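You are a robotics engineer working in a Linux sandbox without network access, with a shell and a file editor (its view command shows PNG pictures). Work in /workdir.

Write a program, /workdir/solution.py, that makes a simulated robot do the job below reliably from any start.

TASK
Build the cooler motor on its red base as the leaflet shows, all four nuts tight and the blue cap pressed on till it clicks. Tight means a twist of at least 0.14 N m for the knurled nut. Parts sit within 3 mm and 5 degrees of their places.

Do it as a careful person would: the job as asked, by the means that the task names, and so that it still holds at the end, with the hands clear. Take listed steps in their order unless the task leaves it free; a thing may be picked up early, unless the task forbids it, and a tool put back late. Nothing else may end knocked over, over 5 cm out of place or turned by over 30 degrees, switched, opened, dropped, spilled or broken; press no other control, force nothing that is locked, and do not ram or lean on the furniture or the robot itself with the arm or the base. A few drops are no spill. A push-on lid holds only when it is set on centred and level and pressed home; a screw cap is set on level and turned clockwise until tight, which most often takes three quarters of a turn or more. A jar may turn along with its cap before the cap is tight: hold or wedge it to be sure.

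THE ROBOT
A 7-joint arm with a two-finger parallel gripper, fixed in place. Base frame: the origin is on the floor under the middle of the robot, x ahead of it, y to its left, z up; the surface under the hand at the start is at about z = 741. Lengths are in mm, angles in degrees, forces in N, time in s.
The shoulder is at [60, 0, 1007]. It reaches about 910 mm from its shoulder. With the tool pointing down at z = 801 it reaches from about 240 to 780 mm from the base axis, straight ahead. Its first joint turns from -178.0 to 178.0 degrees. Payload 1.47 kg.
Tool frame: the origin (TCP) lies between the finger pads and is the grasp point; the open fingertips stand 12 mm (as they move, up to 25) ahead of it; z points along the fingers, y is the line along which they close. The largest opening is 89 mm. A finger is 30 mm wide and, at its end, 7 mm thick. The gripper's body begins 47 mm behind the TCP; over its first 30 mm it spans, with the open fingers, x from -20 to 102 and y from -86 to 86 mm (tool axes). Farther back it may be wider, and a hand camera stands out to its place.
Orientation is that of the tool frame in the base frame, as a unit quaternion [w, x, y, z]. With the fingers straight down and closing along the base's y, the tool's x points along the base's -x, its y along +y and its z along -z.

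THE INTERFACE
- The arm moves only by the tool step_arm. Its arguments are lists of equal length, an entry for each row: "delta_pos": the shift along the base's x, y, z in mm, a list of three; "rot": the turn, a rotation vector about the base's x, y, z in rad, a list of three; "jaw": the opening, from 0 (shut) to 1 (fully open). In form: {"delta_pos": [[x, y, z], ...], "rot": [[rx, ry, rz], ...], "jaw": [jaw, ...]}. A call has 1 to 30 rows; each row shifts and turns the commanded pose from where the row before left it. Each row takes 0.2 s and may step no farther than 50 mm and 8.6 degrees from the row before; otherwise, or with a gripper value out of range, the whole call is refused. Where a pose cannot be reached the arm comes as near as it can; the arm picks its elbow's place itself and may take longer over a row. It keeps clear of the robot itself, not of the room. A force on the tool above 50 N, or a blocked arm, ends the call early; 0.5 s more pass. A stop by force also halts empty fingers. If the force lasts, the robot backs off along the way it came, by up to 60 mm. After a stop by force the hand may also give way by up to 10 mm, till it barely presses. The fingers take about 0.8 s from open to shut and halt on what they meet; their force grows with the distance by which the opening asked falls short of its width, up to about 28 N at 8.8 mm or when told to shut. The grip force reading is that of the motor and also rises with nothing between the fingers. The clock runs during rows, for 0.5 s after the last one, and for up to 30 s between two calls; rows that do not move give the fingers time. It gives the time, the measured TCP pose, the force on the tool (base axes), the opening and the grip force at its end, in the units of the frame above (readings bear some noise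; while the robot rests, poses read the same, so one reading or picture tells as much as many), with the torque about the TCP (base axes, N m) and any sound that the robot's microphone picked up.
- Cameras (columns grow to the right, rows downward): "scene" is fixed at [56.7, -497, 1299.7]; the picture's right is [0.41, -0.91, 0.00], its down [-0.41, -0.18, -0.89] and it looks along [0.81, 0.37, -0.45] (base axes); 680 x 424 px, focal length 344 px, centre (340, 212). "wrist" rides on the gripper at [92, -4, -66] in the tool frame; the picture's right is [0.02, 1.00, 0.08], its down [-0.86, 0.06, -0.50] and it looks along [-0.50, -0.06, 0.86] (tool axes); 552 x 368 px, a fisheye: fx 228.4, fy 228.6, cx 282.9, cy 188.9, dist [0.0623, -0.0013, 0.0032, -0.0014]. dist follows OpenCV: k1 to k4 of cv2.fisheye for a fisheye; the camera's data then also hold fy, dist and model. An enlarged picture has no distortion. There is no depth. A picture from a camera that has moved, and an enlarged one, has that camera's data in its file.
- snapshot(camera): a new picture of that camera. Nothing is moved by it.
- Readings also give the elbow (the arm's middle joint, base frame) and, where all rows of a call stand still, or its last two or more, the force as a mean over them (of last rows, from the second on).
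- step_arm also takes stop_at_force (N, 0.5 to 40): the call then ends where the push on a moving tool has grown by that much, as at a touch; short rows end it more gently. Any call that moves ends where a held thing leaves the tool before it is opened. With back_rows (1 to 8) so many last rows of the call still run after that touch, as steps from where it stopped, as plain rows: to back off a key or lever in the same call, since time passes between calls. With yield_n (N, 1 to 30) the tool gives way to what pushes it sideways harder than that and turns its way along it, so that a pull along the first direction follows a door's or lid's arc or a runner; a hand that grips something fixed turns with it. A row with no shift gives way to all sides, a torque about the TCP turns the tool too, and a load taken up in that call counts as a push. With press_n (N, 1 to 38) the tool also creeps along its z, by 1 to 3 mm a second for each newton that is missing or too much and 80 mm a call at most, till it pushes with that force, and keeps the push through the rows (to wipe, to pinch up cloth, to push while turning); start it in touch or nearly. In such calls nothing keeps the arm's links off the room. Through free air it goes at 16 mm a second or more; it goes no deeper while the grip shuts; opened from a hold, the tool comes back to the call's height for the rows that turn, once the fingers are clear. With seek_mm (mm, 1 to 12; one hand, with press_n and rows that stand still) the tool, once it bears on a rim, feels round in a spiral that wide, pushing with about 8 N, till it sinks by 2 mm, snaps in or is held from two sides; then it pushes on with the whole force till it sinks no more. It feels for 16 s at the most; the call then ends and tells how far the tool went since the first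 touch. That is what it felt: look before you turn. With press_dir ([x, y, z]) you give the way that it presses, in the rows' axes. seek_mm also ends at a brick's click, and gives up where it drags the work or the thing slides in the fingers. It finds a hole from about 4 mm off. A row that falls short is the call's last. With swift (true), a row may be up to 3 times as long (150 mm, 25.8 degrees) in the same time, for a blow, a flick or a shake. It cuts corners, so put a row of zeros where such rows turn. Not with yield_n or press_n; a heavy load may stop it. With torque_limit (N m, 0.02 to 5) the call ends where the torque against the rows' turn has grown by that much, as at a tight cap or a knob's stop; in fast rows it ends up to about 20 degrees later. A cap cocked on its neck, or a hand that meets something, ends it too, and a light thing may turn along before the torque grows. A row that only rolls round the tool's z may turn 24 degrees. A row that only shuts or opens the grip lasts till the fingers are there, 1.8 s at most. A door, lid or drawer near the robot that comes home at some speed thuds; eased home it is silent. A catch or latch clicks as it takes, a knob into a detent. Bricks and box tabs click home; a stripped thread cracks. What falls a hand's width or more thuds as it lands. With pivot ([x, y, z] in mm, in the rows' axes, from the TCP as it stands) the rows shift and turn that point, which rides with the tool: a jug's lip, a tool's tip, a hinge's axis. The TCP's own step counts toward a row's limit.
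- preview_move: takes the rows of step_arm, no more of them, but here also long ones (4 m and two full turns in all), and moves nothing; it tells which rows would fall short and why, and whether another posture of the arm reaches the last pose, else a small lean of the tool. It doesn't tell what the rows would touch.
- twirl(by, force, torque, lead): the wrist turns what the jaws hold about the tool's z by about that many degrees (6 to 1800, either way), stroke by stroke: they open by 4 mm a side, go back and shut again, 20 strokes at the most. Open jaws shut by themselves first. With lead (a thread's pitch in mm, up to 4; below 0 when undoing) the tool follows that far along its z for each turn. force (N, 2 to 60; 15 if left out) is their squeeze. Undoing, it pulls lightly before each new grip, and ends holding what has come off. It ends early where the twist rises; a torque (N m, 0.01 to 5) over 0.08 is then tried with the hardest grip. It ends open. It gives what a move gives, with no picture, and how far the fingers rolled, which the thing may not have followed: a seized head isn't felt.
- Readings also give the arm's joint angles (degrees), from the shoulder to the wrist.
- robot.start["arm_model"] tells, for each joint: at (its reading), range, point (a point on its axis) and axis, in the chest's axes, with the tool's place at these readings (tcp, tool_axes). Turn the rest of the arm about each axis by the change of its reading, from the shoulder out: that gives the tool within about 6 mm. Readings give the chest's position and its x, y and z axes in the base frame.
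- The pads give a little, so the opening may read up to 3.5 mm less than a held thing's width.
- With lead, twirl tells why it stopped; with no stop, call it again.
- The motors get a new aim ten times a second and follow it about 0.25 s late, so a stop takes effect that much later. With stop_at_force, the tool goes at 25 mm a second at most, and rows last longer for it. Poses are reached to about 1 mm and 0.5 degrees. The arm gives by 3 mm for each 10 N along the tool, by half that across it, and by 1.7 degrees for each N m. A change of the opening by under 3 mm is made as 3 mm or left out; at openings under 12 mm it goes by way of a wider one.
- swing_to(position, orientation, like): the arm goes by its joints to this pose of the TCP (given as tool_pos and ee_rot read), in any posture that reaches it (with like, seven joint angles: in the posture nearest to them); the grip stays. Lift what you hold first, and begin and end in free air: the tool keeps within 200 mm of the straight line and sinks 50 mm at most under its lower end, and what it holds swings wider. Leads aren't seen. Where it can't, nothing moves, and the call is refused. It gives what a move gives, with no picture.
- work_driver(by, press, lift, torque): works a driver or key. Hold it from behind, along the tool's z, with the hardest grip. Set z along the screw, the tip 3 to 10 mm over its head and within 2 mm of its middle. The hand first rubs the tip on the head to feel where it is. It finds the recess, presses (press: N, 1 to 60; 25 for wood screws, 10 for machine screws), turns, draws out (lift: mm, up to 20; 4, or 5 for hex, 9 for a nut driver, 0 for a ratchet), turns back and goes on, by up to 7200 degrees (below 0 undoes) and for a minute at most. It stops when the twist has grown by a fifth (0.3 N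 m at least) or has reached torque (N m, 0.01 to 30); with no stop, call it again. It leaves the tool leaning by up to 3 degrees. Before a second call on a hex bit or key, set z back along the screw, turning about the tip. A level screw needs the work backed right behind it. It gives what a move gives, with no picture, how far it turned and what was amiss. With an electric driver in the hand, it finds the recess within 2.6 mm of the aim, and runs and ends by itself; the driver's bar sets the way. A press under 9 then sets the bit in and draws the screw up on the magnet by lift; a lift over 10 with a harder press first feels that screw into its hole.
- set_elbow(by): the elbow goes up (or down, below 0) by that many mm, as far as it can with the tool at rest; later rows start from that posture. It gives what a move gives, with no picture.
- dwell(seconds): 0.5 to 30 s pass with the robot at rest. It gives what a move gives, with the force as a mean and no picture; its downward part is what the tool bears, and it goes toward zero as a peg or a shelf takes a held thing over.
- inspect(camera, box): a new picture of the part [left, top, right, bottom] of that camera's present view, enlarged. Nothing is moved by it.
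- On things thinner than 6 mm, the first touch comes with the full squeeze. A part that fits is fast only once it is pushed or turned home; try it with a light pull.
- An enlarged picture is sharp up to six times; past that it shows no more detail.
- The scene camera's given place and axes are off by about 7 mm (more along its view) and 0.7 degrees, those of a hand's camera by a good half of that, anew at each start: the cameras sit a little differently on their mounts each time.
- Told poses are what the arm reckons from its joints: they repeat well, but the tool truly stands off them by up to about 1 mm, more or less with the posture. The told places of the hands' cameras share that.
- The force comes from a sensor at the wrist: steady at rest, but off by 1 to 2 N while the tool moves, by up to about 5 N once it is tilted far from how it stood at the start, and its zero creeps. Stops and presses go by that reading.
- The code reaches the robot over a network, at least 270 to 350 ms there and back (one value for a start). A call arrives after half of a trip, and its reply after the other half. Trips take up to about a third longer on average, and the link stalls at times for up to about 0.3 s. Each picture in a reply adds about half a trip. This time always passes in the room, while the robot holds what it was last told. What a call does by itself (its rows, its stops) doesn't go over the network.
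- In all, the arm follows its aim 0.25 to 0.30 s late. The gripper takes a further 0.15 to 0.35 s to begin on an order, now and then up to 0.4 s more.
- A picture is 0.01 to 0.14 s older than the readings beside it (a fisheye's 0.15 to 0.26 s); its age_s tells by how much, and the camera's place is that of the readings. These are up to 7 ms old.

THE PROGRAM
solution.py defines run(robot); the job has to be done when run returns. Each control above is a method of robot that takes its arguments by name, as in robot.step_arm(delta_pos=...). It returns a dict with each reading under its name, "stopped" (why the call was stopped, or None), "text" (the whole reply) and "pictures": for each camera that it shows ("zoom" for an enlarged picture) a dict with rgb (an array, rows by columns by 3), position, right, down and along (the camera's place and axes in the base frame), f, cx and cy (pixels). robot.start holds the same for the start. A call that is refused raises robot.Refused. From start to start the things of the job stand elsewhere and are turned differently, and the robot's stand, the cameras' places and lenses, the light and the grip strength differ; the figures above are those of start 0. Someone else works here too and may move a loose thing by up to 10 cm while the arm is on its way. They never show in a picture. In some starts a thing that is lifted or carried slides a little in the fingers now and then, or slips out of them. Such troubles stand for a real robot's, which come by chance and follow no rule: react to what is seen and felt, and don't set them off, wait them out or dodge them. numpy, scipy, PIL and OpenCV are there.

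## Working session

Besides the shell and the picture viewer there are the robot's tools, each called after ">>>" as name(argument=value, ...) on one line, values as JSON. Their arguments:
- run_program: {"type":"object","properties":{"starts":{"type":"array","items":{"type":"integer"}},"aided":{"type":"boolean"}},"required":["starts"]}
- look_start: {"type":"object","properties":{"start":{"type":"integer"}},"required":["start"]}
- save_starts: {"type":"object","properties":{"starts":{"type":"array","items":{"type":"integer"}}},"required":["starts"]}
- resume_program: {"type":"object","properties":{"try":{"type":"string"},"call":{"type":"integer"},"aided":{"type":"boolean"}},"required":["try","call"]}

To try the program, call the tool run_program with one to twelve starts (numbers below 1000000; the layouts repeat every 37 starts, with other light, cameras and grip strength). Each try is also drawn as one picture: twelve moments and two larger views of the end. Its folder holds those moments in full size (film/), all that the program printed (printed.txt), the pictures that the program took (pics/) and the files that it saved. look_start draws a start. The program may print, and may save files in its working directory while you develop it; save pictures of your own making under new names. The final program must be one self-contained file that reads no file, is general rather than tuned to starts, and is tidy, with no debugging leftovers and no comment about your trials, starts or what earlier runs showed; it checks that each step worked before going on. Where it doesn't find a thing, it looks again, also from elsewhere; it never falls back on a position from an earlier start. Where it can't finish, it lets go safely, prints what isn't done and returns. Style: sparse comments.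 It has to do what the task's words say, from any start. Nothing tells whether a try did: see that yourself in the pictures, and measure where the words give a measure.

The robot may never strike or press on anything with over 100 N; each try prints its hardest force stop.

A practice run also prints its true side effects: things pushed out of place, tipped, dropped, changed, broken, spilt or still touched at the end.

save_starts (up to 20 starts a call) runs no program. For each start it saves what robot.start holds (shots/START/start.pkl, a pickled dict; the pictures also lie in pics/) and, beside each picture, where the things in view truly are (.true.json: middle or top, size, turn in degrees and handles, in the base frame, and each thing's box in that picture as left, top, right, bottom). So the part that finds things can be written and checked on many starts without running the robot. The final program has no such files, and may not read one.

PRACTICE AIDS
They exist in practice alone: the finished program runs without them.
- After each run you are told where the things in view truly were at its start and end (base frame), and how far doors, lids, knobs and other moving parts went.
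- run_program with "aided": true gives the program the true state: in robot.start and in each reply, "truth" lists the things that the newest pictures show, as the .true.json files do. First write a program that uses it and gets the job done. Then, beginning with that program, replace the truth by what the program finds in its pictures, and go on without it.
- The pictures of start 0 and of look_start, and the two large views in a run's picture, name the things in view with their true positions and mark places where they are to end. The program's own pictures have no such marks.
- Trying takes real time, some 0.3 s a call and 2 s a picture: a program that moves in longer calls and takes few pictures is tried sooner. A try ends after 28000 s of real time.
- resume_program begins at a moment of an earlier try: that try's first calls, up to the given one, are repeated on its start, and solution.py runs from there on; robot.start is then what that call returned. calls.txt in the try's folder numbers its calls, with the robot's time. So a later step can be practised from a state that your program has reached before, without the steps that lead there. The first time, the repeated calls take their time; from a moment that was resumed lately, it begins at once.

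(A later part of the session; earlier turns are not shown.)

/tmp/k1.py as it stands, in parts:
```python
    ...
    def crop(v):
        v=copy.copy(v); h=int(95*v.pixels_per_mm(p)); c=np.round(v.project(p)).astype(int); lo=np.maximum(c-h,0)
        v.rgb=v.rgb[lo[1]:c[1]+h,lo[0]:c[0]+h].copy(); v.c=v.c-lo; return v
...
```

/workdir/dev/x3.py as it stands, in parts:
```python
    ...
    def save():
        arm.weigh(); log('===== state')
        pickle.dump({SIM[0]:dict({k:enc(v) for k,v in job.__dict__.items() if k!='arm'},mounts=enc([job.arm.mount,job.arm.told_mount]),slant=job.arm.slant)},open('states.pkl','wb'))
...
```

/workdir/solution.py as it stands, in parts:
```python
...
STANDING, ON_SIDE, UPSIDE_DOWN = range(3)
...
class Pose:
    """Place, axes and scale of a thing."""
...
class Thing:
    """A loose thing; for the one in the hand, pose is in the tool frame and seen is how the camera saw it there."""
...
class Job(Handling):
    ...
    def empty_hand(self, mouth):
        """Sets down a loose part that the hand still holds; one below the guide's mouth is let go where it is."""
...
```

View /workdir/runs/049_start363364/film.png

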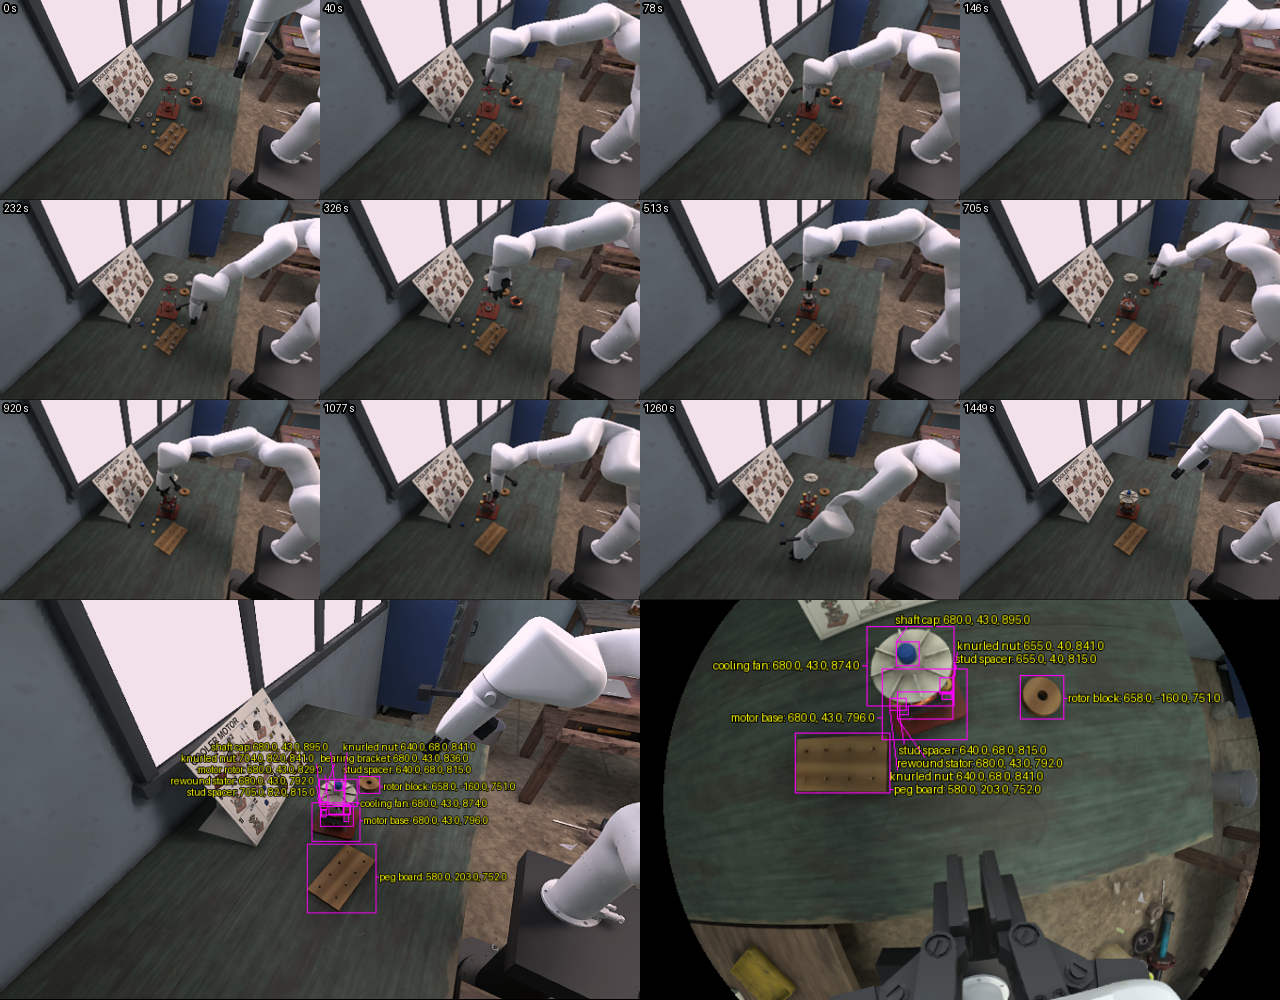

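View /workdir/runs/049_start249389/film.png

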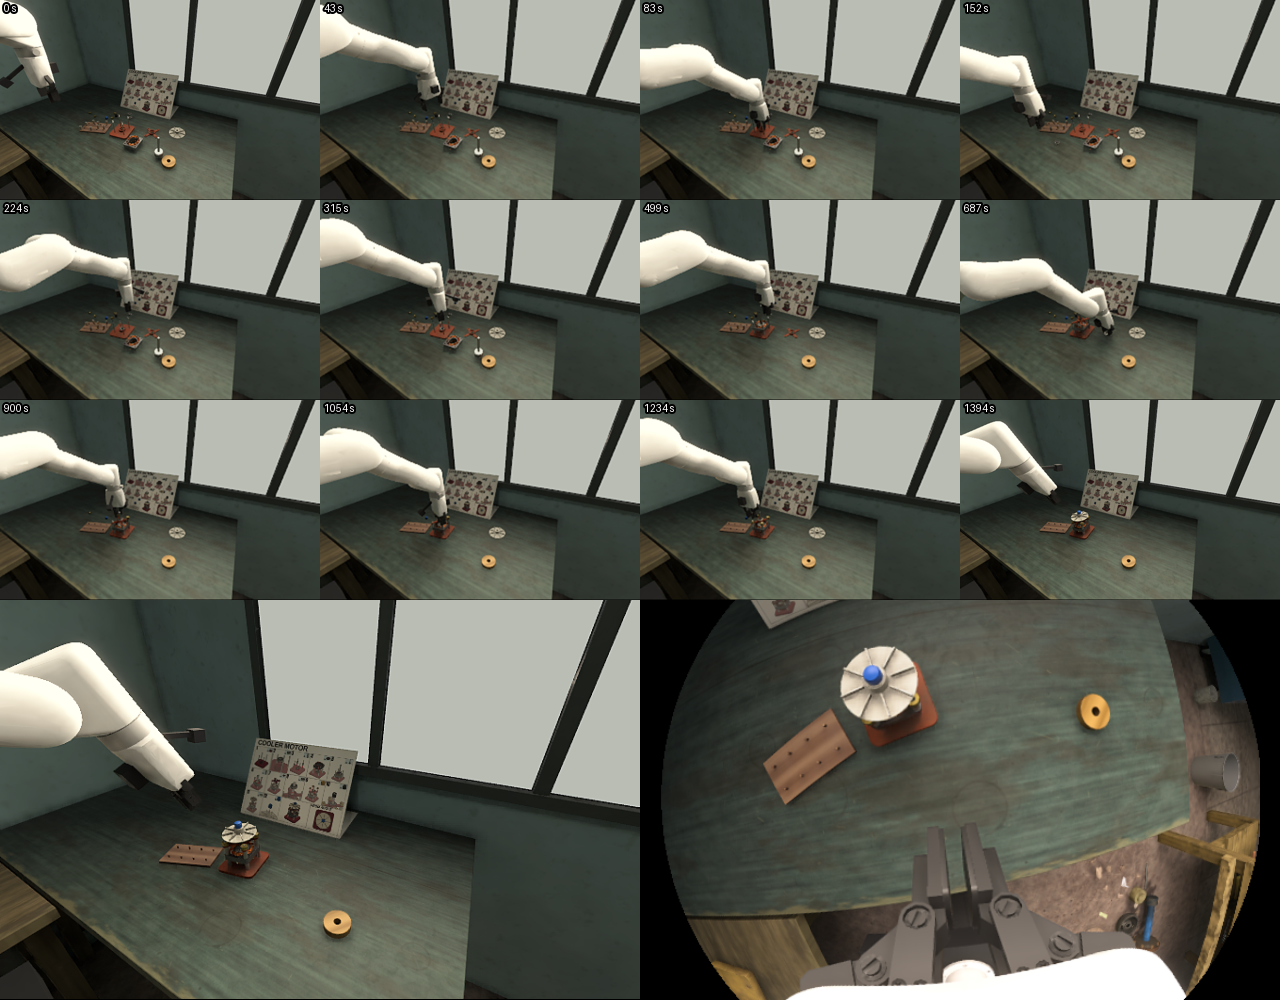

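```bash
cd /workdir && cmp solution.py dev/final_3.py && cat >> solution.py <<'EOF'


def run(robot):
    job = Job(robot)
    job.load = Thing("stator", Pose((4, 0, 27), np.diag([1.0, -1, -1])))
    job.load.width, job.load.stance = 80.4, STANDING
    job.set_down = lambda stance: print("WOULD SET DOWN")
    print("before", job.arm.width, job.arm.tool.p)
    job.empty_hand(0)
    print("after", job.arm.width, job.arm.tool.p, job.load)
EOF
cat > /tmp/m.py <<'EOF'
from PIL import Image, ImageDraw
W=Image.new('RGB',(4*440,3*275))
for i,s in enumerate([36, 202195, 202953, 351863, 381373, 242260, 654888, 249389, 221353, 239807, 465751, 363364]):
    im=Image.open(f'runs/049_start{s}/film.png').convert('RGB').crop((640,600,1280,1000)).resize((440,275),Image.LANCZOS)
    ImageDraw.Draw(im).text((4,262),f'start {s}',fill='red')
    W.paste(im,(i%4*440,i//4*275))
W.save('pics/end12.png')
EOF
python3 /tmp/m.py
```

```text
(no output)
```

>>> resume_program(try="045_start36", call=198, aided=true)

```text
start 36: the program ran to its end; ended at 388 s after 2 calls; force stops 0; side effects: none; picture: runs/050_start36/film.png
truly, at the start (base frame, mm): motor base middle [588.0, -32.0, 798.0], turned -82.0 degrees; sealed bearing middle [667.0, 122.0, 752.0], turned -72.0 degrees; sealed bearing middle [699.0, 229.0, 752.0], turned -66.0 degrees; stud spacer middle [511.0, 193.0, 769.0], turned -164.0 degrees; stud spacer middle [526.0, 132.0, 769.0], turned 18.0 degrees; stud spacer middle [528.0, 99.0, 769.0], turned 61.0 degrees; stud spacer middle [527.0, 55.0, 769.0], turned -65.0 degrees; stud spacer middle [577.0, 213.0, 769.0], turned 14.0 degrees; stud spacer middle [561.0, 178.0, 769.0], turned -35.0 degrees; stud spacer middle [591.0, 130.0,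 769.0], turned -176.0 degrees; stud spacer middle [567.0, 82.0, 769.0], turned -94.0 degrees; rewound stator middle [565.0, -176.0, 767.0], turned -70.0 degrees; motor rotor middle [594.0, -303.0, 811.0], turned -51.0 degrees; bearing bracket middle [717.0, -319.0, 753.0], turned -85.0 degrees; shaft sleeve middle [756.0, 92.0, 755.0], turned -106.0 degrees; cooling fan middle [706.0, -124.0, 757.0], turned -87.0 degrees
truly, at the end (base frame, mm): motor base middle [588.0, -32.0, 798.0], turned -82.0 degrees; sealed bearing middle [667.0, 122.0, 752.0], turned -72.0 degrees; sealed bearing middle [588.0, -32.0, 770.0], turned -78.0 degrees; stud spacer middle [623.0, -58.0, 772.0], turned 131.0 degrees; stud spacer middle [526.0, 132.0, 769.0], turned 18.0 degrees; stud spacer middle [528.0, 99.0, 769.0], turned 61.0 degrees; stud spacer middle [527.0, 55.0, 769.0], turned -65.0 degrees; stud spacer middle [577.0, 213.0, 769.0], turned 14.0 degrees; stud spacer middle [553.0, -6.0, 772.0], turned -99.0 degrees; stud spacer middle [614.0, 3.0, 772.0], turned 122.0 degrees; stud spacer middle [562.0, -67.0, 772.0], turned -154.0 degrees; rewound stator middle [536.0, -190.0, 767.0], turned -67.0 degrees; motor rotor middle [594.0, -303.0, 811.0], turned -51.0 degrees; bearing bracket middle [717.0, -319.0, 753.0], turned -85.0 degrees; cooling fan middle [706.0, -124.0, 757.0], turned -87.0 degrees; shaft cap middle [665.0, 294.0, 755.0], turned -85.0 degrees
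before 60.1 [ 560.5 -177.   878.7]
after 0.0 [ 560.7 -177.1  879. ] None
```

View /workdir/pics/end12.png

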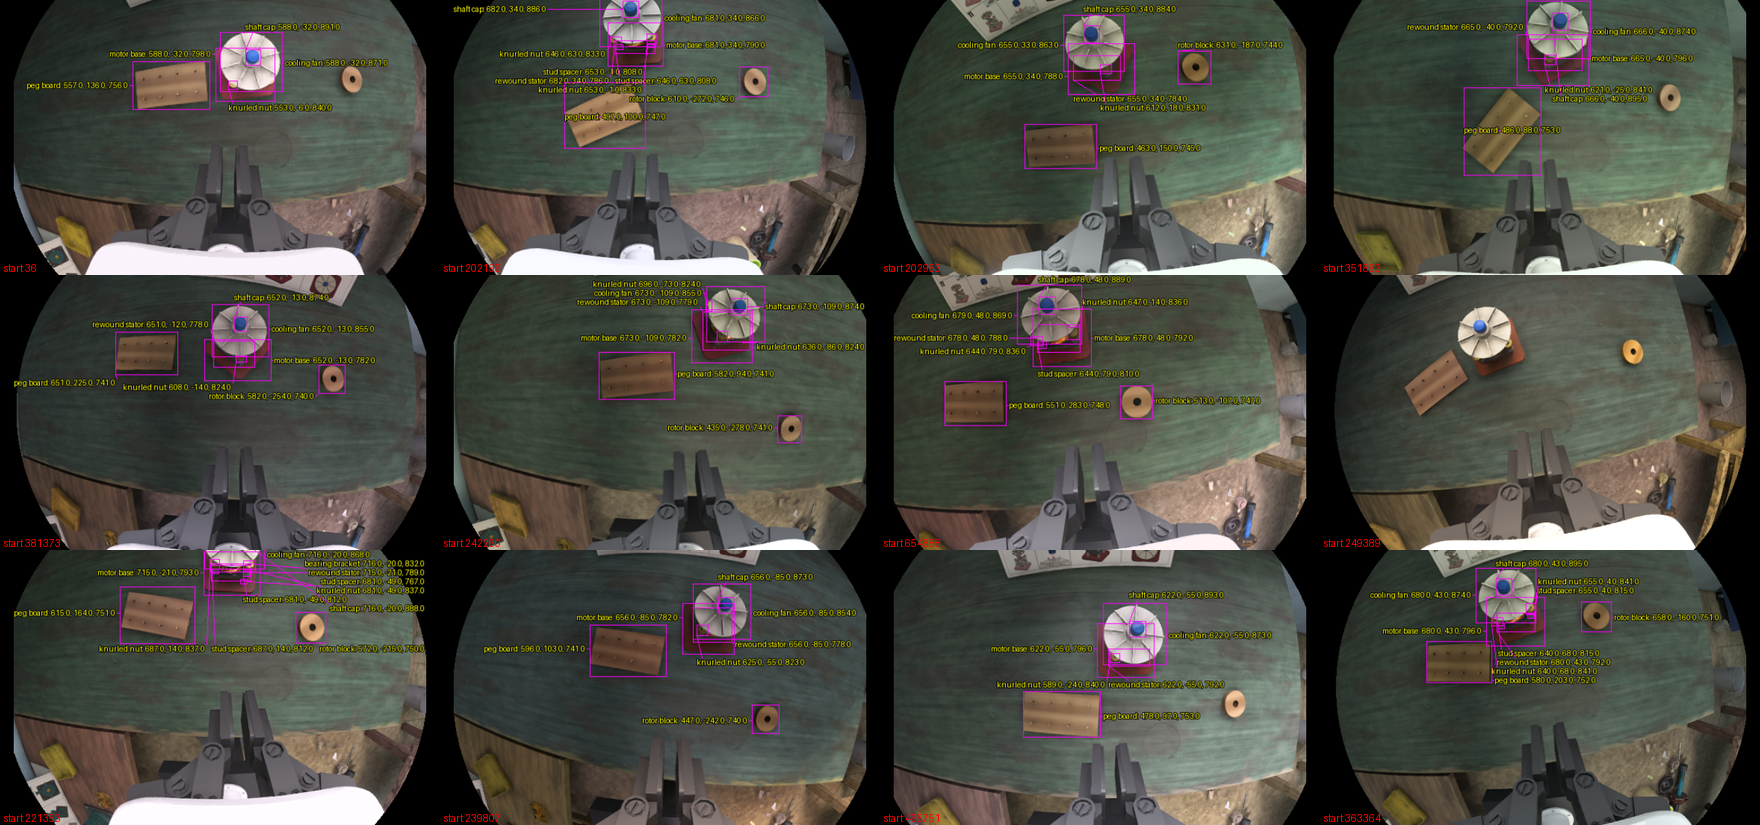

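```bash
cd /workdir && cp dev/final_3.py solution.py && cmp solution.py runs/049_start36/solution.py && echo restored
```

```text
restored
```

>>> run_program(starts=[27268,439040,504127,202320,177761,320944,80068,403471,366466,732330,711749,5192], aided=false)

```text
start 27268: the program ran to its end; ended at 1388 s after 686 calls; force stops 0; side effects: none; picture: runs/051_start27268/film.png
truly, at the start (base frame, mm): motor base middle [588.0, -32.0, 798.0], turned -82.0 degrees; sealed bearing middle [667.0, 122.0, 752.0], turned -72.0 degrees; sealed bearing middle [699.0, 229.0, 752.0], turned -66.0 degrees; stud spacer middle [511.0, 193.0, 769.0], turned -164.0 degrees; stud spacer middle [526.0, 132.0, 769.0], turned 18.0 degrees; stud spacer middle [528.0, 99.0, 769.0], turned 61.0 degrees; stud spacer middle [527.0, 55.0, 769.0], turned -65.0 degrees; stud spacer middle [577.0, 213.0, 769.0], turned 14.0 degrees; stud spacer middle [561.0, 178.0, 769.0], turned -35.0 degrees; stud spacer middle [591.0, 130.0, 769.0], turned -176.0 degrees; stud spacer middle [567.0, 82.0, 769.0], turned -94.0 degrees; rewound stator middle [565.0, -176.0, 767.0], turned -70.0 degrees; motor rotor middle [594.0, -303.0, 811.0], turned -51.0 degrees; bearing bracket middle [717.0, -319.0, 753.0], turned -85.0 degrees; shaft sleeve middle [756.0, 92.0, 755.0], turned -106.0 degrees; cooling fan middle [706.0, -124.0, 757.0], turned -87.0 degrees
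truly, at the end (base frame, mm): motor base middle [588.0, -32.0, 798.0], turned -82.0 degrees; rewound stator middle [588.0, -32.0, 794.0], turned -82.0 degrees; motor rotor middle [588.0, -32.0, 829.0], turned -13.0 degrees; bearing bracket middle [588.0, -32.0, 835.0], turned -82.0 degrees; cooling fan middle [588.0, -32.0, 871.0], turned -81.0 degrees; knurled nut middle [614.0, 3.0, 840.0], turned 138.0 degrees; knurled nut middle [553.0, -6.0, 840.0], turned 21.0 degrees; shaft cap middle [588.0, -32.0, 891.0], turned -101.0 degrees; peg board middle [557.0, 136.0, 756.0], turned -84.0 degrees
nut: tight at 0.23 N m
nut: tight at 0.20 N m
nut: tight at 0.24 N m
nut: tight at 0.20 N m
The motor is built.

start 439040: the program ran to its end; ended at 1708 s after 800 calls; force stops 0; side effects: none; picture: runs/051_start439040/film.png
truly, at the start (base frame, mm): motor base middle [668.0, 85.0, 798.0], turned -108.0 degrees; sealed bearing middle [783.0, 144.0, 750.0], turned -89.0 degrees; sealed bearing middle [799.0, 242.0, 750.0], turned -63.0 degrees; stud spacer middle [577.0, 326.0, 769.0], turned -16.0 degrees; stud spacer middle [542.0, 288.0, 769.0], turned -149.0 degrees; stud spacer middle [541.0, 253.0, 769.0], turned 157.0 degrees; stud spacer middle [517.0, 234.0, 769.0], turned 139.0 degrees; stud spacer middle [623.0, 330.0, 769.0], turned -82.0 degrees; stud spacer middle [590.0, 292.0, 769.0], turned -148.0 degrees; stud spacer middle [571.0, 242.0, 769.0], turned -95.0 degrees; stud spacer middle [556.0, 192.0, 769.0], turned 46.0 degrees; rewound stator middle [545.0, -136.0, 766.0], turned -64.0 degrees; motor rotor middle [673.0, -99.0, 811.0], turned -81.0 degrees; bearing bracket middle [775.0, -62.0, 752.0], turned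 -73.0 degrees; shaft sleeve middle [722.0, 365.0, 754.0], turned -113.0 degrees; cooling fan middle [712.0, -247.0, 756.0], turned -112.0 degrees
truly, at the end (base frame, mm): motor base middle [668.0, 85.0, 798.0], turned -108.0 degrees; stud spacer middle [628.0, 64.0, 772.0], turned -24.0 degrees; stud spacer middle [648.0, 125.0, 772.0], turned 172.0 degrees; stud spacer middle [647.0, 125.0, 816.0], turned 78.0 degrees; stud spacer middle [708.0, 106.0, 816.0], turned 110.0 degrees; stud spacer middle [628.0, 64.0, 816.0], turned -139.0 degrees; rewound stator middle [668.0, 85.0, 794.0], turned -108.0 degrees; motor rotor middle [668.0, 85.0, 829.0], turned -89.0 degrees; bearing bracket middle [668.0, 85.0, 836.0], turned -108.0 degrees; cooling fan middle [669.0, 85.0, 873.0], turned -63.0 degrees; knurled nut middle [648.0, 125.0, 841.0], turned 63.0 degrees; knurled nut middle [628.0, 64.0, 841.0], turned 90.0 degrees; shaft cap middle [668.0, 85.0, 893.0], turned -137.0 degrees; rotor block middle [672.0, -99.0, 754.0], turned -81.0 degrees; peg board middle [566.0, 272.0, 755.0], turned -112.0 degrees
lower spacer: the part slipped out of the fingers
lower spacer: the part slipped out of the fingers
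nut: tight at 0.20 N m
nut: tight at 0.20 N m
nut: tight at 0.19 N m
nut: tight at 0.24 N m
The motor is built.

start 504127: the program ran to its end; ended at 1599 s after 813 calls; force stops 0; side effects: none; picture: runs/051_start504127/film.png
truly, at the start (base frame, mm): motor base middle [641.0, -14.0, 791.0], turned -119.0 degrees; sealed bearing middle [740.0, 70.0, 742.0], turned -89.0 degrees; sealed bearing middle [811.0, 125.0, 742.0], turned -79.0 degrees; stud spacer middle [467.0, 232.0, 761.0], turned -68.0 degrees; stud spacer middle [468.0, 192.0, 761.0], turned 148.0 degrees; stud spacer middle [471.0, 166.0, 761.0], turned -115.0 degrees; stud spacer middle [477.0, 124.0, 761.0], turned -98.0 degrees; stud spacer middle [515.0, 245.0, 761.0], turned -11.0 degrees; stud spacer middle [542.0, 207.0, 761.0], turned 164.0 degrees; stud spacer middle [511.0, 145.0, 761.0], turned 179.0 degrees; stud spacer middle [511.0, 109.0, 761.0], turned -55.0 degrees; rewound stator middle [557.0, -206.0, 758.0], turned -104.0 degrees; motor rotor middle [582.0, -355.0, 805.0], turned -83.0 degrees; bearing bracket middle [710.0, -193.0, 744.0], turned -73.0 degrees; shaft sleeve middle [689.0, 154.0, 746.0], turned -99.0 degrees; cooling fan middle [793.0, -332.0, 748.0], turned -92.0 degrees
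truly, at the end (base frame, mm): motor base middle [640.0, -14.0, 791.0], turned -120.0 degrees; rewound stator middle [640.0, -14.0, 787.0], turned -120.0 degrees; motor rotor middle [640.0, -14.0, 824.0], turned -77.0 degrees; bearing bracket middle [640.0, -14.0, 830.0], turned -30.0 degrees; cooling fan middle [640.0, -15.0, 869.0], turned -75.0 degrees; knurled nut middle [628.0, 30.0, 835.0], turned -171.0 degrees; knurled nut middle [595.0, -27.0, 835.0], turned -177.0 degrees; shaft cap middle [640.0, -14.0, 889.0], turned -105.0 degrees; peg board middle [505.0, 172.0, 747.0], turned -89.0 degrees
lower bearing: the part slipped out of the fingers
upper spacer: the part slipped out of the fingers
upper bearing: the part slipped out of the fingers
nut: tight at 0.21 N m
nut: tight at 0.22 N m
nut: tight at 0.21 N m
nut: tight at 0.26 N m
fan: the part slipped out of the fingers
The motor is built.

start 202320: the program ran to its end; ended at 1408 s after 694 calls; force stops 0; side effects: none; picture: runs/051_start202320/film.png
truly, at the start (base frame, mm): motor base middle [665.0, 37.0, 800.0], turned -92.0 degrees; sealed bearing middle [691.0, 133.0, 754.0], turned -96.0 degrees; sealed bearing middle [701.0, 207.0, 754.0], turned -86.0 degrees; stud spacer middle [506.0, 253.0, 772.0], turned -141.0 degrees; stud spacer middle [520.0, 230.0, 772.0], turned -160.0 degrees; stud spacer middle [530.0, 164.0, 772.0], turned -160.0 degrees; stud spacer middle [534.0, 137.0, 772.0], turned -58.0 degrees; stud spacer middle [543.0, 286.0, 772.0], turned 139.0 degrees; stud spacer middle [543.0, 221.0, 772.0], turned 10.0 degrees; stud spacer middle [552.0, 199.0, 772.0], turned -2.0 degrees; stud spacer middle [555.0, 156.0, 772.0], turned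 -27.0 degrees; rewound stator middle [521.0, -137.0, 769.0], turned -94.0 degrees; motor rotor middle [505.0, -258.0, 813.0], turned -72.0 degrees; bearing bracket middle [678.0, -317.0, 756.0], turned -83.0 degrees; shaft sleeve middle [748.0, 248.0, 757.0], turned -109.0 degrees; cooling fan middle [766.0, -128.0, 759.0], turned -79.0 degrees
truly, at the end (base frame, mm): motor base middle [665.0, 37.0, 800.0], turned -92.0 degrees; stud spacer middle [635.0, 69.0, 774.0], turned -94.0 degrees; stud spacer middle [635.0, 69.0, 817.0], turned 82.0 degrees; stud spacer middle [633.0, 8.0, 817.0], turned -57.0 degrees; stud spacer middle [697.0, 67.0, 774.0], turned 157.0 degrees; stud spacer middle [697.0, 67.0, 817.0], turned -2.0 degrees; rewound stator middle [665.0, 38.0, 796.0], turned -92.0 degrees; motor rotor middle [665.0, 37.0, 831.0], turned -44.0 degrees; bearing bracket middle [665.0, 37.0, 837.0], turned -3.0 degrees; cooling fan middle [665.0, 37.0, 873.0], turned -92.0 degrees; knurled nut middle [697.0, 67.0, 842.0], turned 54.0 degrees; knurled nut middle [635.0, 69.0, 842.0], turned 60.0 degrees; knurled nut middle [633.0, 8.0, 842.0], turned 19.0 degrees; shaft cap middle [665.0, 37.0, 892.0], turned -81.0 degrees; peg board middle [535.0, 208.0, 758.0], turned -83.0 degrees; rotor block middle [504.0, -257.0, 757.0], turned -72.0 degrees
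nut: tight at 0.22 N m
nut: tight at 0.20 N m
nut: tight at 0.22 N m
nut: tight at 0.27 N m
The motor is built.

start 177761: the program ran to its end; ended at 1373 s after 669 calls; force stops 0; side effects: none; picture: runs/051_start177761/film.png
truly, at the start (base frame, mm): motor base middle [626.0, -47.0, 799.0], turned -57.0 degrees; sealed bearing middle [757.0, 94.0, 752.0], turned -115.0 degrees; sealed bearing middle [753.0, 171.0, 752.0], turned -87.0 degrees; stud spacer middle [577.0, 291.0, 770.0], turned 19.0 degrees; stud spacer middle [553.0, 221.0, 770.0], turned 76.0 degrees; stud spacer middle [543.0, 187.0, 770.0], turned -26.0 degrees; stud spacer middle [523.0, 152.0, 770.0], turned -161.0 degrees; stud spacer middle [617.0, 259.0, 770.0], turned 103.0 degrees; stud spacer middle [616.0, 192.0, 770.0], turned -9.0 degrees; stud spacer middle [592.0, 204.0, 770.0], turned 104.0 degrees; stud spacer middle [569.0, 156.0, 770.0], turned -38.0 degrees; rewound stator middle [562.0, -178.0, 768.0], turned -85.0 degrees; motor rotor middle [523.0, -323.0, 811.0], turned -91.0 degrees; bearing bracket middle [701.0, -203.0, 754.0], turned -105.0 degrees; shaft sleeve middle [675.0, 211.0, 756.0], turned -101.0 degrees; cooling fan middle [702.0, -403.0, 758.0], turned -101.0 degrees
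truly, at the end (base frame, mm): 
nut: tight at 0.19 N m
nut: tight at 0.19 N m
nut: tight at 0.21 N m
nut: tight at 0.20 N m
The motor is built.

start 320944: the program ran to its end; ended at 1633 s after 794 calls; force stops 0; side effects: none; picture: runs/051_start320944/film.png
truly, at the start (base frame, mm): motor base middle [616.0, -76.0, 783.0], turned -94.0 degrees; sealed bearing middle [754.0, 53.0, 736.0], turned -98.0 degrees; sealed bearing middle [773.0, 166.0, 736.0], turned -110.0 degrees; stud spacer middle [593.0, 161.0, 754.0], turned -115.0 degrees; stud spacer middle [549.0, 131.0, 754.0], turned 38.0 degrees; stud spacer middle [556.0, 100.0, 754.0], turned 18.0 degrees; stud spacer middle [508.0, 58.0, 754.0], turned 127.0 degrees; stud spacer middle [632.0, 148.0, 754.0], turned 66.0 degrees; stud spacer middle [570.0, 76.0, 754.0], turned 145.0 degrees; stud spacer middle [571.0, 25.0, 754.0], turned 61.0 degrees; rewound stator middle [510.0, -215.0, 752.0], turned -133.0 degrees; motor rotor middle [602.0, -412.0, 748.0], turned -139.0 degrees; bearing bracket middle [819.0, -315.0, 738.0], turned -102.0 degrees; shaft sleeve middle [826.0, 229.0, 740.0], turned -110.0 degrees; cooling fan middle [640.0, -249.0, 742.0], turned -69.0 degrees; knurled nut middle [749.0, -5.0, 737.0], turned -124.0 degrees
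truly, at the end (base frame, mm): motor base middle [616.0, -76.0, 783.0], turned -94.0 degrees; stud spacer middle [645.0, -109.0, 801.0], turned 64.0 degrees; rewound stator middle [616.0, -76.0, 779.0], turned -94.0 degrees; motor rotor middle [616.0, -76.0, 814.0], turned 93.0 degrees; bearing bracket middle [616.0, -75.0, 821.0], turned -94.0 degrees; cooling fan middle [616.0, -76.0, 857.0], turned -49.0 degrees; knurled nut middle [645.0, -110.0, 825.0], turned 165.0 degrees; knurled nut middle [582.0, -105.0, 825.0], turned -163.0 degrees; knurled nut middle [587.0, -42.0, 825.0], turned -166.0 degrees; shaft cap middle [616.0, -76.0, 877.0], turned -85.0 degrees; peg board middle [575.0, 112.0, 741.0], turned -118.0 degrees
nut: tight at 0.19 N m
nut: tight at 0.24 N m
nut: tight at 0.20 N m
nut: tight at 0.27 N m
sleeve: no sleeve is found within reach
sleeve: the part slipped out of the fingers
fan: the part slipped out of the fingers
The motor is built.

start 80068: the program ran to its end; ended at 1326 s after 647 calls; force stops 0; side effects: none; picture: runs/051_start80068/film.png
truly, at the start (base frame, mm): motor base middle [597.0, -34.0, 793.0], turned -88.0 degrees; sealed bearing middle [785.0, 108.0, 746.0], turned -67.0 degrees; sealed bearing middle [722.0, 193.0, 746.0], turned -78.0 degrees; stud spacer middle [576.0, 204.0, 764.0], turned -118.0 degrees; stud spacer middle [550.0, 153.0, 764.0], turned 134.0 degrees; stud spacer middle [573.0, 112.0, 764.0], turned -122.0 degrees; stud spacer middle [546.0, 93.0, 764.0], turned 80.0 degrees; stud spacer middle [600.0, 196.0, 764.0], turned 86.0 degrees; stud spacer middle [623.0, 168.0, 764.0], turned 132.0 degrees; stud spacer middle [601.0, 108.0, 764.0], turned 9.0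 degrees; stud spacer middle [599.0, 78.0, 764.0], turned 132.0 degrees; rewound stator middle [531.0, -167.0, 762.0], turned -93.0 degrees; motor rotor middle [522.0, -324.0, 806.0], turned -114.0 degrees; bearing bracket middle [673.0, -199.0, 748.0], turned -123.0 degrees; shaft sleeve middle [751.0, 147.0, 750.0], turned -81.0 degrees; cooling fan middle [672.0, -339.0, 751.0], turned -68.0 degrees
truly, at the end (base frame, mm): motor base middle [597.0, -34.0, 793.0], turned -88.0 degrees; stud spacer middle [566.0, -66.0, 812.0], turned -83.0 degrees; rewound stator middle [597.0, -34.0, 789.0], turned -89.0 degrees; motor rotor middle [597.0, -34.0, 826.0], turned -76.0 degrees; bearing bracket middle [597.0, -34.0, 832.0], turned -89.0 degrees; cooling fan middle [597.0, -34.0, 869.0], turned -43.0 degrees; knurled nut middle [564.0, -3.0, 837.0], turned -180.0 degrees; shaft cap middle [597.0, -34.0, 889.0], turned -95.0 degrees; peg board middle [585.0, 151.0, 751.0], turned -92.0 degrees
nut: tight at 0.19 N m
nut: tight at 0.27 N m
nut: tight at 0.19 N m
nut: tight at 0.23 N m
The motor is built.

start 403471: the program ran to its end; ended at 1472 s after 731 calls; force stops 0; side effects: none; picture: runs/051_start403471/film.png
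truly, at the start (base frame, mm): motor base middle [663.0, 15.0, 786.0], turned -99.0 degrees; sealed bearing middle [783.0, 163.0, 739.0], turned -74.0 degrees; sealed bearing middle [636.0, 296.0, 739.0], turned -124.0 degrees; stud spacer middle [495.0, 207.0, 757.0], turned -81.0 degrees; stud spacer middle [509.0, 173.0, 757.0], turned 22.0 degrees; stud spacer middle [518.0, 150.0, 757.0], turned -95.0 degrees; stud spacer middle [539.0, 121.0, 757.0], turned -85.0 degrees; stud spacer middle [502.0, 253.0, 757.0], turned 83.0 degrees; stud spacer middle [554.0, 220.0, 757.0], turned -125.0 degrees; stud spacer middle [549.0, 156.0, 757.0], turned -84.0 degrees; stud spacer middle [586.0, 125.0, 757.0], turned -64.0 degrees; rewound stator middle [601.0, -152.0, 755.0], turned -86.0 degrees; motor rotor middle [612.0, -309.0, 799.0], turned -84.0 degrees; bearing bracket middle [741.0, -127.0, 741.0], turned -65.0 degrees; shaft sleeve middle [666.0, 333.0, 743.0], turned -104.0 degrees; cooling fan middle [733.0, -258.0, 745.0], turned -75.0 degrees
truly, at the end (base frame, mm): motor base middle [663.0, 15.0, 786.0], turned -99.0 degrees; stud spacer middle [689.0, -21.0, 805.0], turned -121.0 degrees; rewound stator middle [662.0, 15.0, 782.0], turned -99.0 degrees; motor rotor middle [663.0, 15.0, 818.0], turned -64.0 degrees; bearing bracket middle [662.0, 15.0, 825.0], turned -9.0 degrees; cooling fan middle [663.0, 15.0, 861.0], turned -54.0 degrees; knurled nut middle [689.0, -21.0, 829.0], turned -113.0 degrees; knurled nut middle [626.0, -11.0, 829.0], turned -53.0 degrees; knurled nut middle [636.0, 52.0, 829.0], turned -115.0 degrees; shaft cap middle [663.0, 15.0, 881.0], turned -120.0 degrees; peg board middle [532.0, 179.0, 744.0], turned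 -68.0 degrees
nut: tight at 0.23 N m
nut: tight at 0.23 N m
nut: tight at 0.26 N m
nut: the fingers did not close on the nut
nut: tight at 0.21 N m
The motor is built.

start 366466: the program ran to its end; ended at 1351 s after 666 calls; force stops 0; side effects: none; picture: runs/051_start366466/film.png
truly, at the start (base frame, mm): motor base middle [607.0, 21.0, 795.0], turned -99.0 degrees; sealed bearing middle [753.0, 59.0, 748.0], turned -63.0 degrees; sealed bearing middle [754.0, 203.0, 748.0], turned -70.0 degrees; stud spacer middle [437.0, 260.0, 766.0], turned -64.0 degrees; stud spacer middle [451.0, 218.0, 766.0], turned -177.0 degrees; stud spacer middle [447.0, 178.0, 766.0], turned -138.0 degrees; stud spacer middle [463.0, 155.0, 766.0], turned -21.0 degrees; stud spacer middle [490.0, 291.0, 766.0], turned -86.0 degrees; stud spacer middle [490.0, 243.0, 766.0], turned 6.0 degrees; stud spacer middle [481.0, 205.0, 766.0], turned -168.0 degrees; stud spacer middle [529.0, 174.0, 766.0], turned -68.0 degrees; rewound stator middle [508.0, -125.0, 764.0], turned -110.0 degrees; motor rotor middle [580.0, -215.0, 807.0], turned -79.0 degrees; bearing bracket middle [759.0, -203.0, 750.0], turned -61.0 degrees; shaft sleeve middle [645.0, 330.0, 752.0], turned -68.0 degrees; cooling fan middle [759.0, -46.0, 754.0], turned -77.0 degrees
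truly, at the end (base frame, mm): motor base middle [606.0, 21.0, 795.0], turned -99.0 degrees; stud spacer middle [642.0, 47.0, 813.0], turned -146.0 degrees; rewound stator middle [606.0, 21.0, 791.0], turned -99.0 degrees; motor rotor middle [606.0, 21.0, 826.0], turned -65.0 degrees; bearing bracket middle [606.0, 21.0, 832.0], turned -9.0 degrees; cooling fan middle [606.0, 21.0, 869.0], turned -99.0 degrees; knurled nut middle [570.0, -5.0, 837.0], turned 115.0 degrees; knurled nut middle [642.0, 47.0, 837.0], turned 117.0 degrees; knurled nut middle [580.0, 57.0, 837.0], turned 7.0 degrees; shaft cap middle [606.0, 21.0, 888.0], turned -110.0 degrees; peg board middle [481.0, 212.0, 753.0], turned -79.0 degrees; rotor block middle [541.0, -259.0, 752.0], turned -64.0 degrees
stator: the fingers did not close on the stator
nut: tight at 0.22 N m
nut: tight at 0.24 N m
nut: tight at 0.19 N m
nut: tight at 0.26 N m
The motor is built.

start 732330: the program ran to its end; ended at 1552 s after 772 calls; force stops 0; side effects: none; picture: runs/051_start732330/film.png
truly, at the start (base frame, mm): motor base middle [685.0, -11.0, 795.0], turned -97.0 degrees; sealed bearing middle [818.0, 159.0, 748.0], turned -130.0 degrees; sealed bearing middle [635.0, 110.0, 748.0], turned -60.0 degrees; stud spacer middle [413.0, 254.0, 766.0], turned -136.0 degrees; stud spacer middle [436.0, 218.0, 766.0], turned -24.0 degrees; stud spacer middle [455.0, 203.0, 766.0], turned 26.0 degrees; stud spacer middle [449.0, 161.0, 766.0], turned -1.0 degrees; stud spacer middle [447.0, 279.0, 766.0], turned 122.0 degrees; stud spacer middle [466.0, 257.0, 766.0], turned 113.0 degrees; stud spacer middle [492.0, 192.0, 766.0], turned 97.0 degrees; stud spacer middle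 [514.0, 157.0, 766.0], turned 47.0 degrees; rewound stator middle [558.0, -103.0, 764.0], turned -76.0 degrees; motor rotor middle [498.0, -220.0, 808.0], turned 32.0 degrees; bearing bracket middle [710.0, -150.0, 750.0], turned -75.0 degrees; shaft sleeve middle [752.0, 286.0, 752.0], turned -83.0 degrees; cooling fan middle [633.0, -297.0, 754.0], turned -97.0 degrees
truly, at the end (base frame, mm): motor base middle [685.0, -11.0, 795.0], turned -97.0 degrees; stud spacer middle [658.0, 24.0, 812.0], turned -6.0 degrees; stud spacer middle [650.0, -38.0, 812.0], turned 9.0 degrees; rewound stator middle [685.0, -11.0, 791.0], turned -97.0 degrees; motor rotor middle [685.0, -11.0, 826.0], turned 50.0 degrees; bearing bracket middle [685.0, -11.0, 832.0], turned -7.0 degrees; cooling fan middle [685.0, -11.0, 868.0], turned -97.0 degrees; knurled nut middle [658.0, 24.0, 837.0], turned -51.0 degrees; knurled nut middle [712.0, -46.0, 837.0], turned 3.0 degrees; knurled nut middle [650.0, -38.0, 837.0], turned -86.0 degrees; shaft cap middle [685.0, -11.0, 888.0], turned -157.0 degrees; rotor block middle [497.0, -219.0, 752.0], turned -99.0 degrees; peg board middle [465.0, 219.0, 753.0], turned -69.0 degrees
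nut: tight at 0.19 N m
nut: tight at 0.25 N m
nut: the part slipped out of the fingers
nut: the part slipped out of the fingers
nut: tight at 0.19 N m
nut: the part slipped out of the fingers
nut: tight at 0.26 N m
The motor is built.

start 711749: the program ran to its end; ended at 1784 s after 860 calls; force stops 0; side effects: none; picture: runs/051_start711749/film.png
truly, at the start (base frame, mm): motor base middle [599.0, -96.0, 787.0], turned -87.0 degrees; sealed bearing middle [717.0, 19.0, 740.0], turned -78.0 degrees; sealed bearing middle [701.0, 235.0, 740.0], turned -106.0 degrees; stud spacer middle [608.0, 184.0, 759.0], turned -162.0 degrees; stud spacer middle [596.0, 149.0, 759.0], turned 4.0 degrees; stud spacer middle [610.0, 107.0, 759.0], turned 61.0 degrees; stud spacer middle [586.0, 60.0, 759.0], turned 83.0 degrees; stud spacer middle [663.0, 181.0, 759.0], turned 128.0 degrees; stud spacer middle [635.0, 167.0, 759.0], turned 158.0 degrees; stud spacer middle [646.0, 124.0, 759.0], turned -161.0 degrees; stud spacer middle [644.0, 90.0, 759.0], turned 123.0 degrees; rewound stator middle [457.0, -185.0, 756.0], turned -98.0 degrees; motor rotor middle [595.0, -326.0, 801.0], turned -34.0 degrees; bearing bracket middle [654.0, -233.0, 742.0], turned -82.0 degrees; shaft sleeve middle [744.0, 87.0, 744.0], turned -109.0 degrees; cooling fan middle [726.0, -352.0, 746.0], turned -85.0 degrees
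truly, at the end (base frame, mm): motor base middle [599.0, -96.0, 787.0], turned -87.0 degrees; stud spacer middle [632.0, -126.0, 806.0], turned 125.0 degrees; stud spacer middle [566.0, -66.0, 806.0], turned 17.0 degrees; stud spacer middle [569.0, -129.0, 806.0], turned 133.0 degrees; rewound stator middle [600.0, -96.0, 784.0], turned -87.0 degrees; motor rotor middle [599.0, -95.0, 819.0], turned 1.0 degrees; bearing bracket middle [599.0, -95.0, 826.0], turned -87.0 degrees; cooling fan middle [599.0, -95.0, 862.0], turned -42.0 degrees; knurled nut middle [569.0, -129.0, 831.0], turned 120.0 degrees; knurled nut middle [632.0, -126.0, 831.0], turned 7.0 degrees; knurled nut middle [566.0, -66.0, 831.0], turned -21.0 degrees; shaft cap middle [599.0, -95.0, 882.0], turned -109.0 degrees; peg board middle [619.0, 134.0, 745.0], turned -100.0 degrees
upper spacer: the part slipped out of the fingers
upper bearing: the part slipped out of the fingers
upper bearing: the bearing is not where it was
upper bearing: the bearing is not where it was
nut: tight at 0.19 N m
nut: tight at 0.21 N m
nut: tight at 0.21 N m
nut: tight at 0.23 N m
The motor is built.

start 5192: the program ran to its end; ended at 1404 s after 680 calls; force stops 0; side effects: none; picture: runs/051_start5192/film.png
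truly, at the start (base frame, mm): motor base middle [669.0, 57.0, 789.0], turned -56.0 degrees; sealed bearing middle [746.0, 163.0, 744.0], turned -79.0 degrees; sealed bearing middle [743.0, 242.0, 744.0], turned -70.0 degrees; stud spacer middle [427.0, 239.0, 761.0], turned -46.0 degrees; stud spacer middle [435.0, 211.0, 761.0], turned 166.0 degrees; stud spacer middle [466.0, 165.0, 761.0], turned -69.0 degrees; stud spacer middle [464.0, 130.0, 761.0], turned -105.0 degrees; stud spacer middle [483.0, 266.0, 761.0], turned 96.0 degrees; stud spacer middle [478.0, 227.0, 761.0], turned 81.0 degrees; stud spacer middle [502.0, 213.0, 761.0], turned -112.0 degrees; stud spacer middle [511.0, 140.0, 761.0], turned -116.0 degrees; rewound stator middle [453.0, -53.0, 759.0], turned -109.0 degrees; motor rotor middle [512.0, -270.0, 802.0], turned -148.0 degrees; bearing bracket middle [726.0, -153.0, 746.0], turned -78.0 degrees; shaft sleeve middle [818.0, 240.0, 747.0], turned -80.0 degrees; cooling fan middle [743.0, -286.0, 749.0], turned -99.0 degrees
truly, at the end (base frame, mm): motor base middle [668.0, 58.0, 789.0], turned -56.0 degrees; stud spacer middle [660.0, 15.0, 807.0], turned 164.0 degrees; rewound stator middle [668.0, 58.0, 785.0], turned -56.0 degrees; motor rotor middle [668.0, 58.0, 820.0], turned -84.0 degrees; bearing bracket middle [668.0, 58.0, 826.0], turned -56.0 degrees; cooling fan middle [668.0, 58.0, 862.0], turned -102.0 degrees; knurled nut middle [660.0, 15.0, 831.0], turned -127.0 degrees; knurled nut middle [626.0, 66.0, 831.0], turned -165.0 degrees; shaft cap middle [668.0, 58.0, 881.0], turned -82.0 degrees; peg board middle [471.0, 208.0, 748.0], turned -68.0 degrees; rotor block middle [511.0, -269.0, 747.0], turned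 -70.0 degrees
lower bearing: the fingers did not close on the bearing
nut: tight at 0.19 N m
nut: tight at 0.19 N m
nut: tight at 0.21 N m
nut: tight at 0.25 N m
The motor is built.
```

```bash
cd /workdir && cat > /tmp/m.py <<'EOF'
from PIL import Image, ImageDraw
W=Image.new('RGB',(4*440,4*275))
for i,s in enumerate([27268, 439040, 504127, 202320, 177761, 320944, 80068, 403471, 366466, 732330, 711749, 5192]):
    im=Image.open(f'runs/051_start{s}/film.png').convert('RGB').crop((640,600,1280,1000)).resize((440,275),Image.LANCZOS)
    ImageDraw.Draw(im).text((4,262),f'start {s}',fill='red')
    W.paste(im,(i%4*440,i//4*275))
import glob
for j,(s,k) in enumerate([(177761,0),(177761,-1),(366466,0),(366466,-1)]):
    p=sorted(glob.glob(f'runs/051_start{s}/film/*.png'))[k]
    im=Image.open(p).convert('RGB').resize((440,275),Image.LANCZOS); ImageDraw.Draw(im).text((4,262),p[9:],fill='red'); W.paste(im,(j*440,825))
W.save('pics/end12.png')
EOF
python3 /tmp/m.py
F="runs/049_start*/printed.txt runs/051_start*/printed.txt"
cat $F | sed -E 's/^[a-z ]+: //; s/(on the|the|no) (bearing|nut|cap|sleeve|stator|bracket|rotor)/\1 X/' | sort | uniq -c; echo "tries with slips: $(grep -l slipped $F | wc -l)"; cmp solution.py dev/final_3.py && cmp solution.py runs/051_start5192/solution.py && echo final-in-place
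```

```text
     24 The motor is built.
      2 no X is found within reach
      3 the X is not where it was
      7 the fingers did not close on the X
     18 the part slipped out of the fingers
     22 tight at 0.19 N m
     15 tight at 0.20 N m
     16 tight at 0.21 N m
     13 tight at 0.22 N m
      7 tight at 0.23 N m
      9 tight at 0.24 N m
      4 tight at 0.25 N m
      6 tight at 0.26 N m
      4 tight at 0.27 N m
tries with slips: 8
final-in-place
```

View /workdir/pics/end12.png

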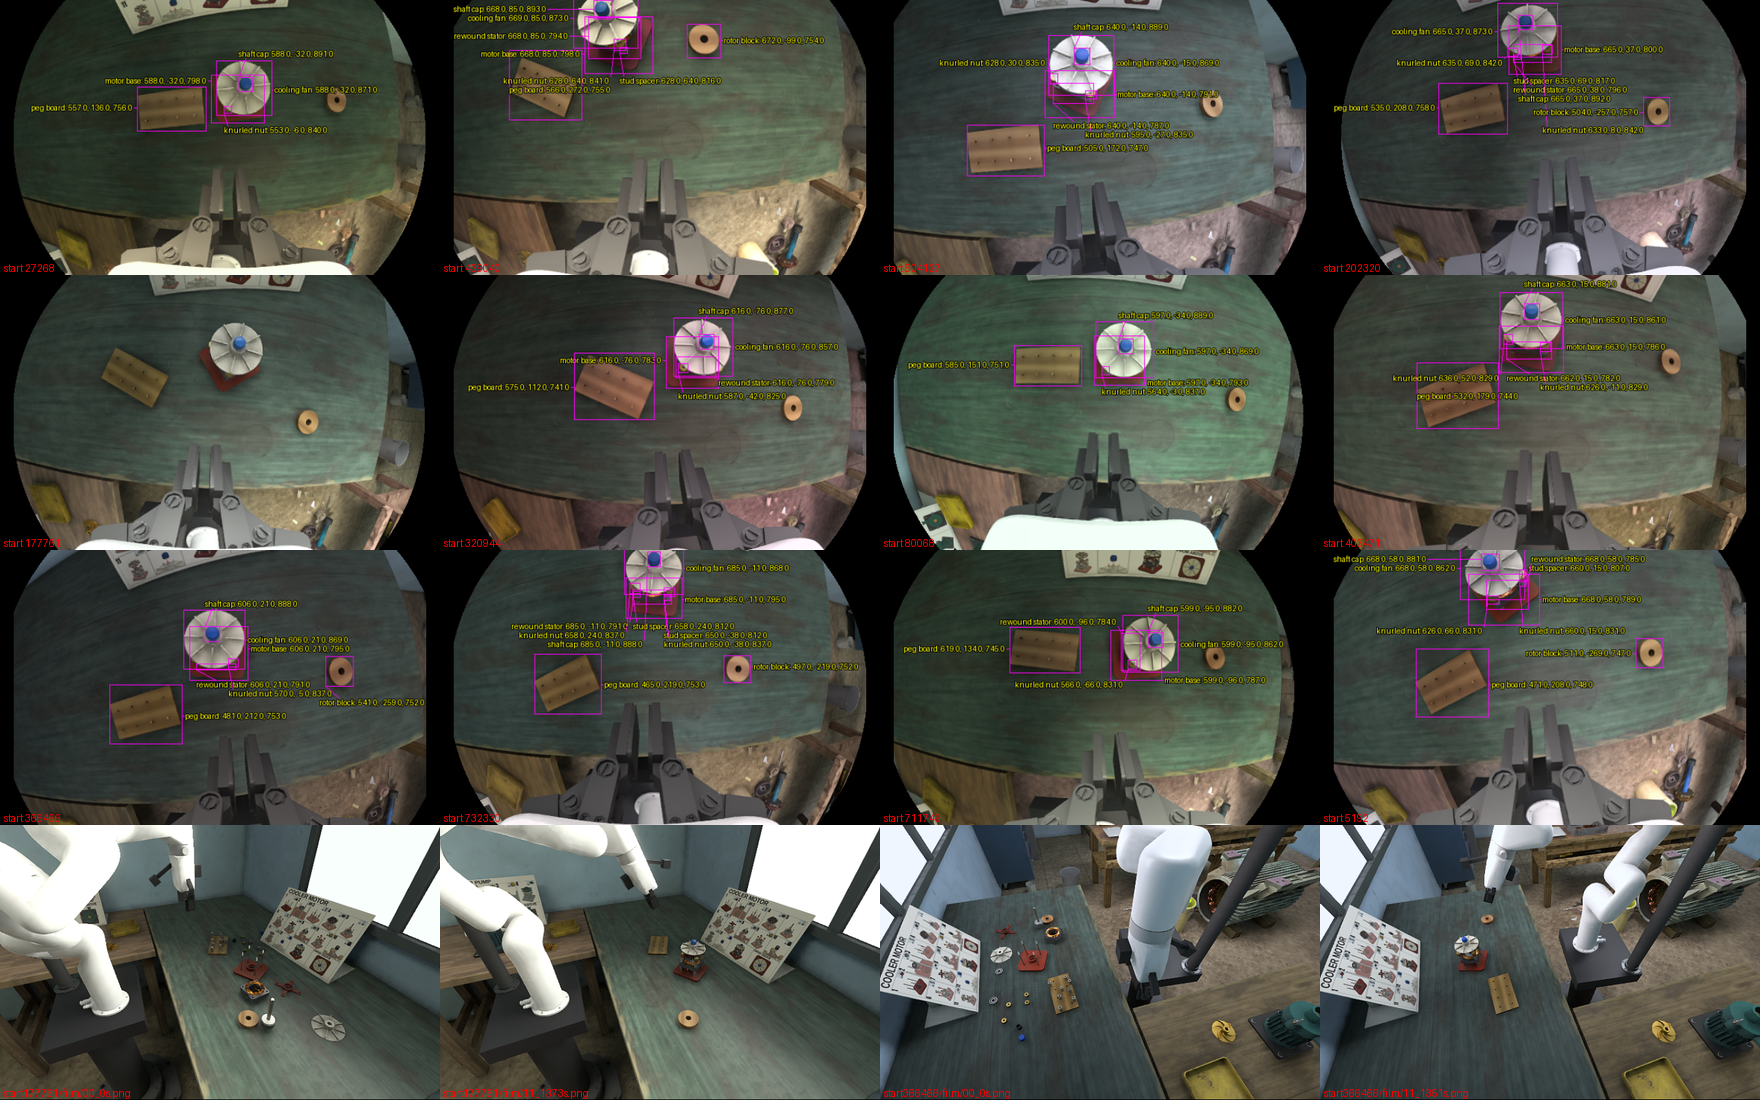

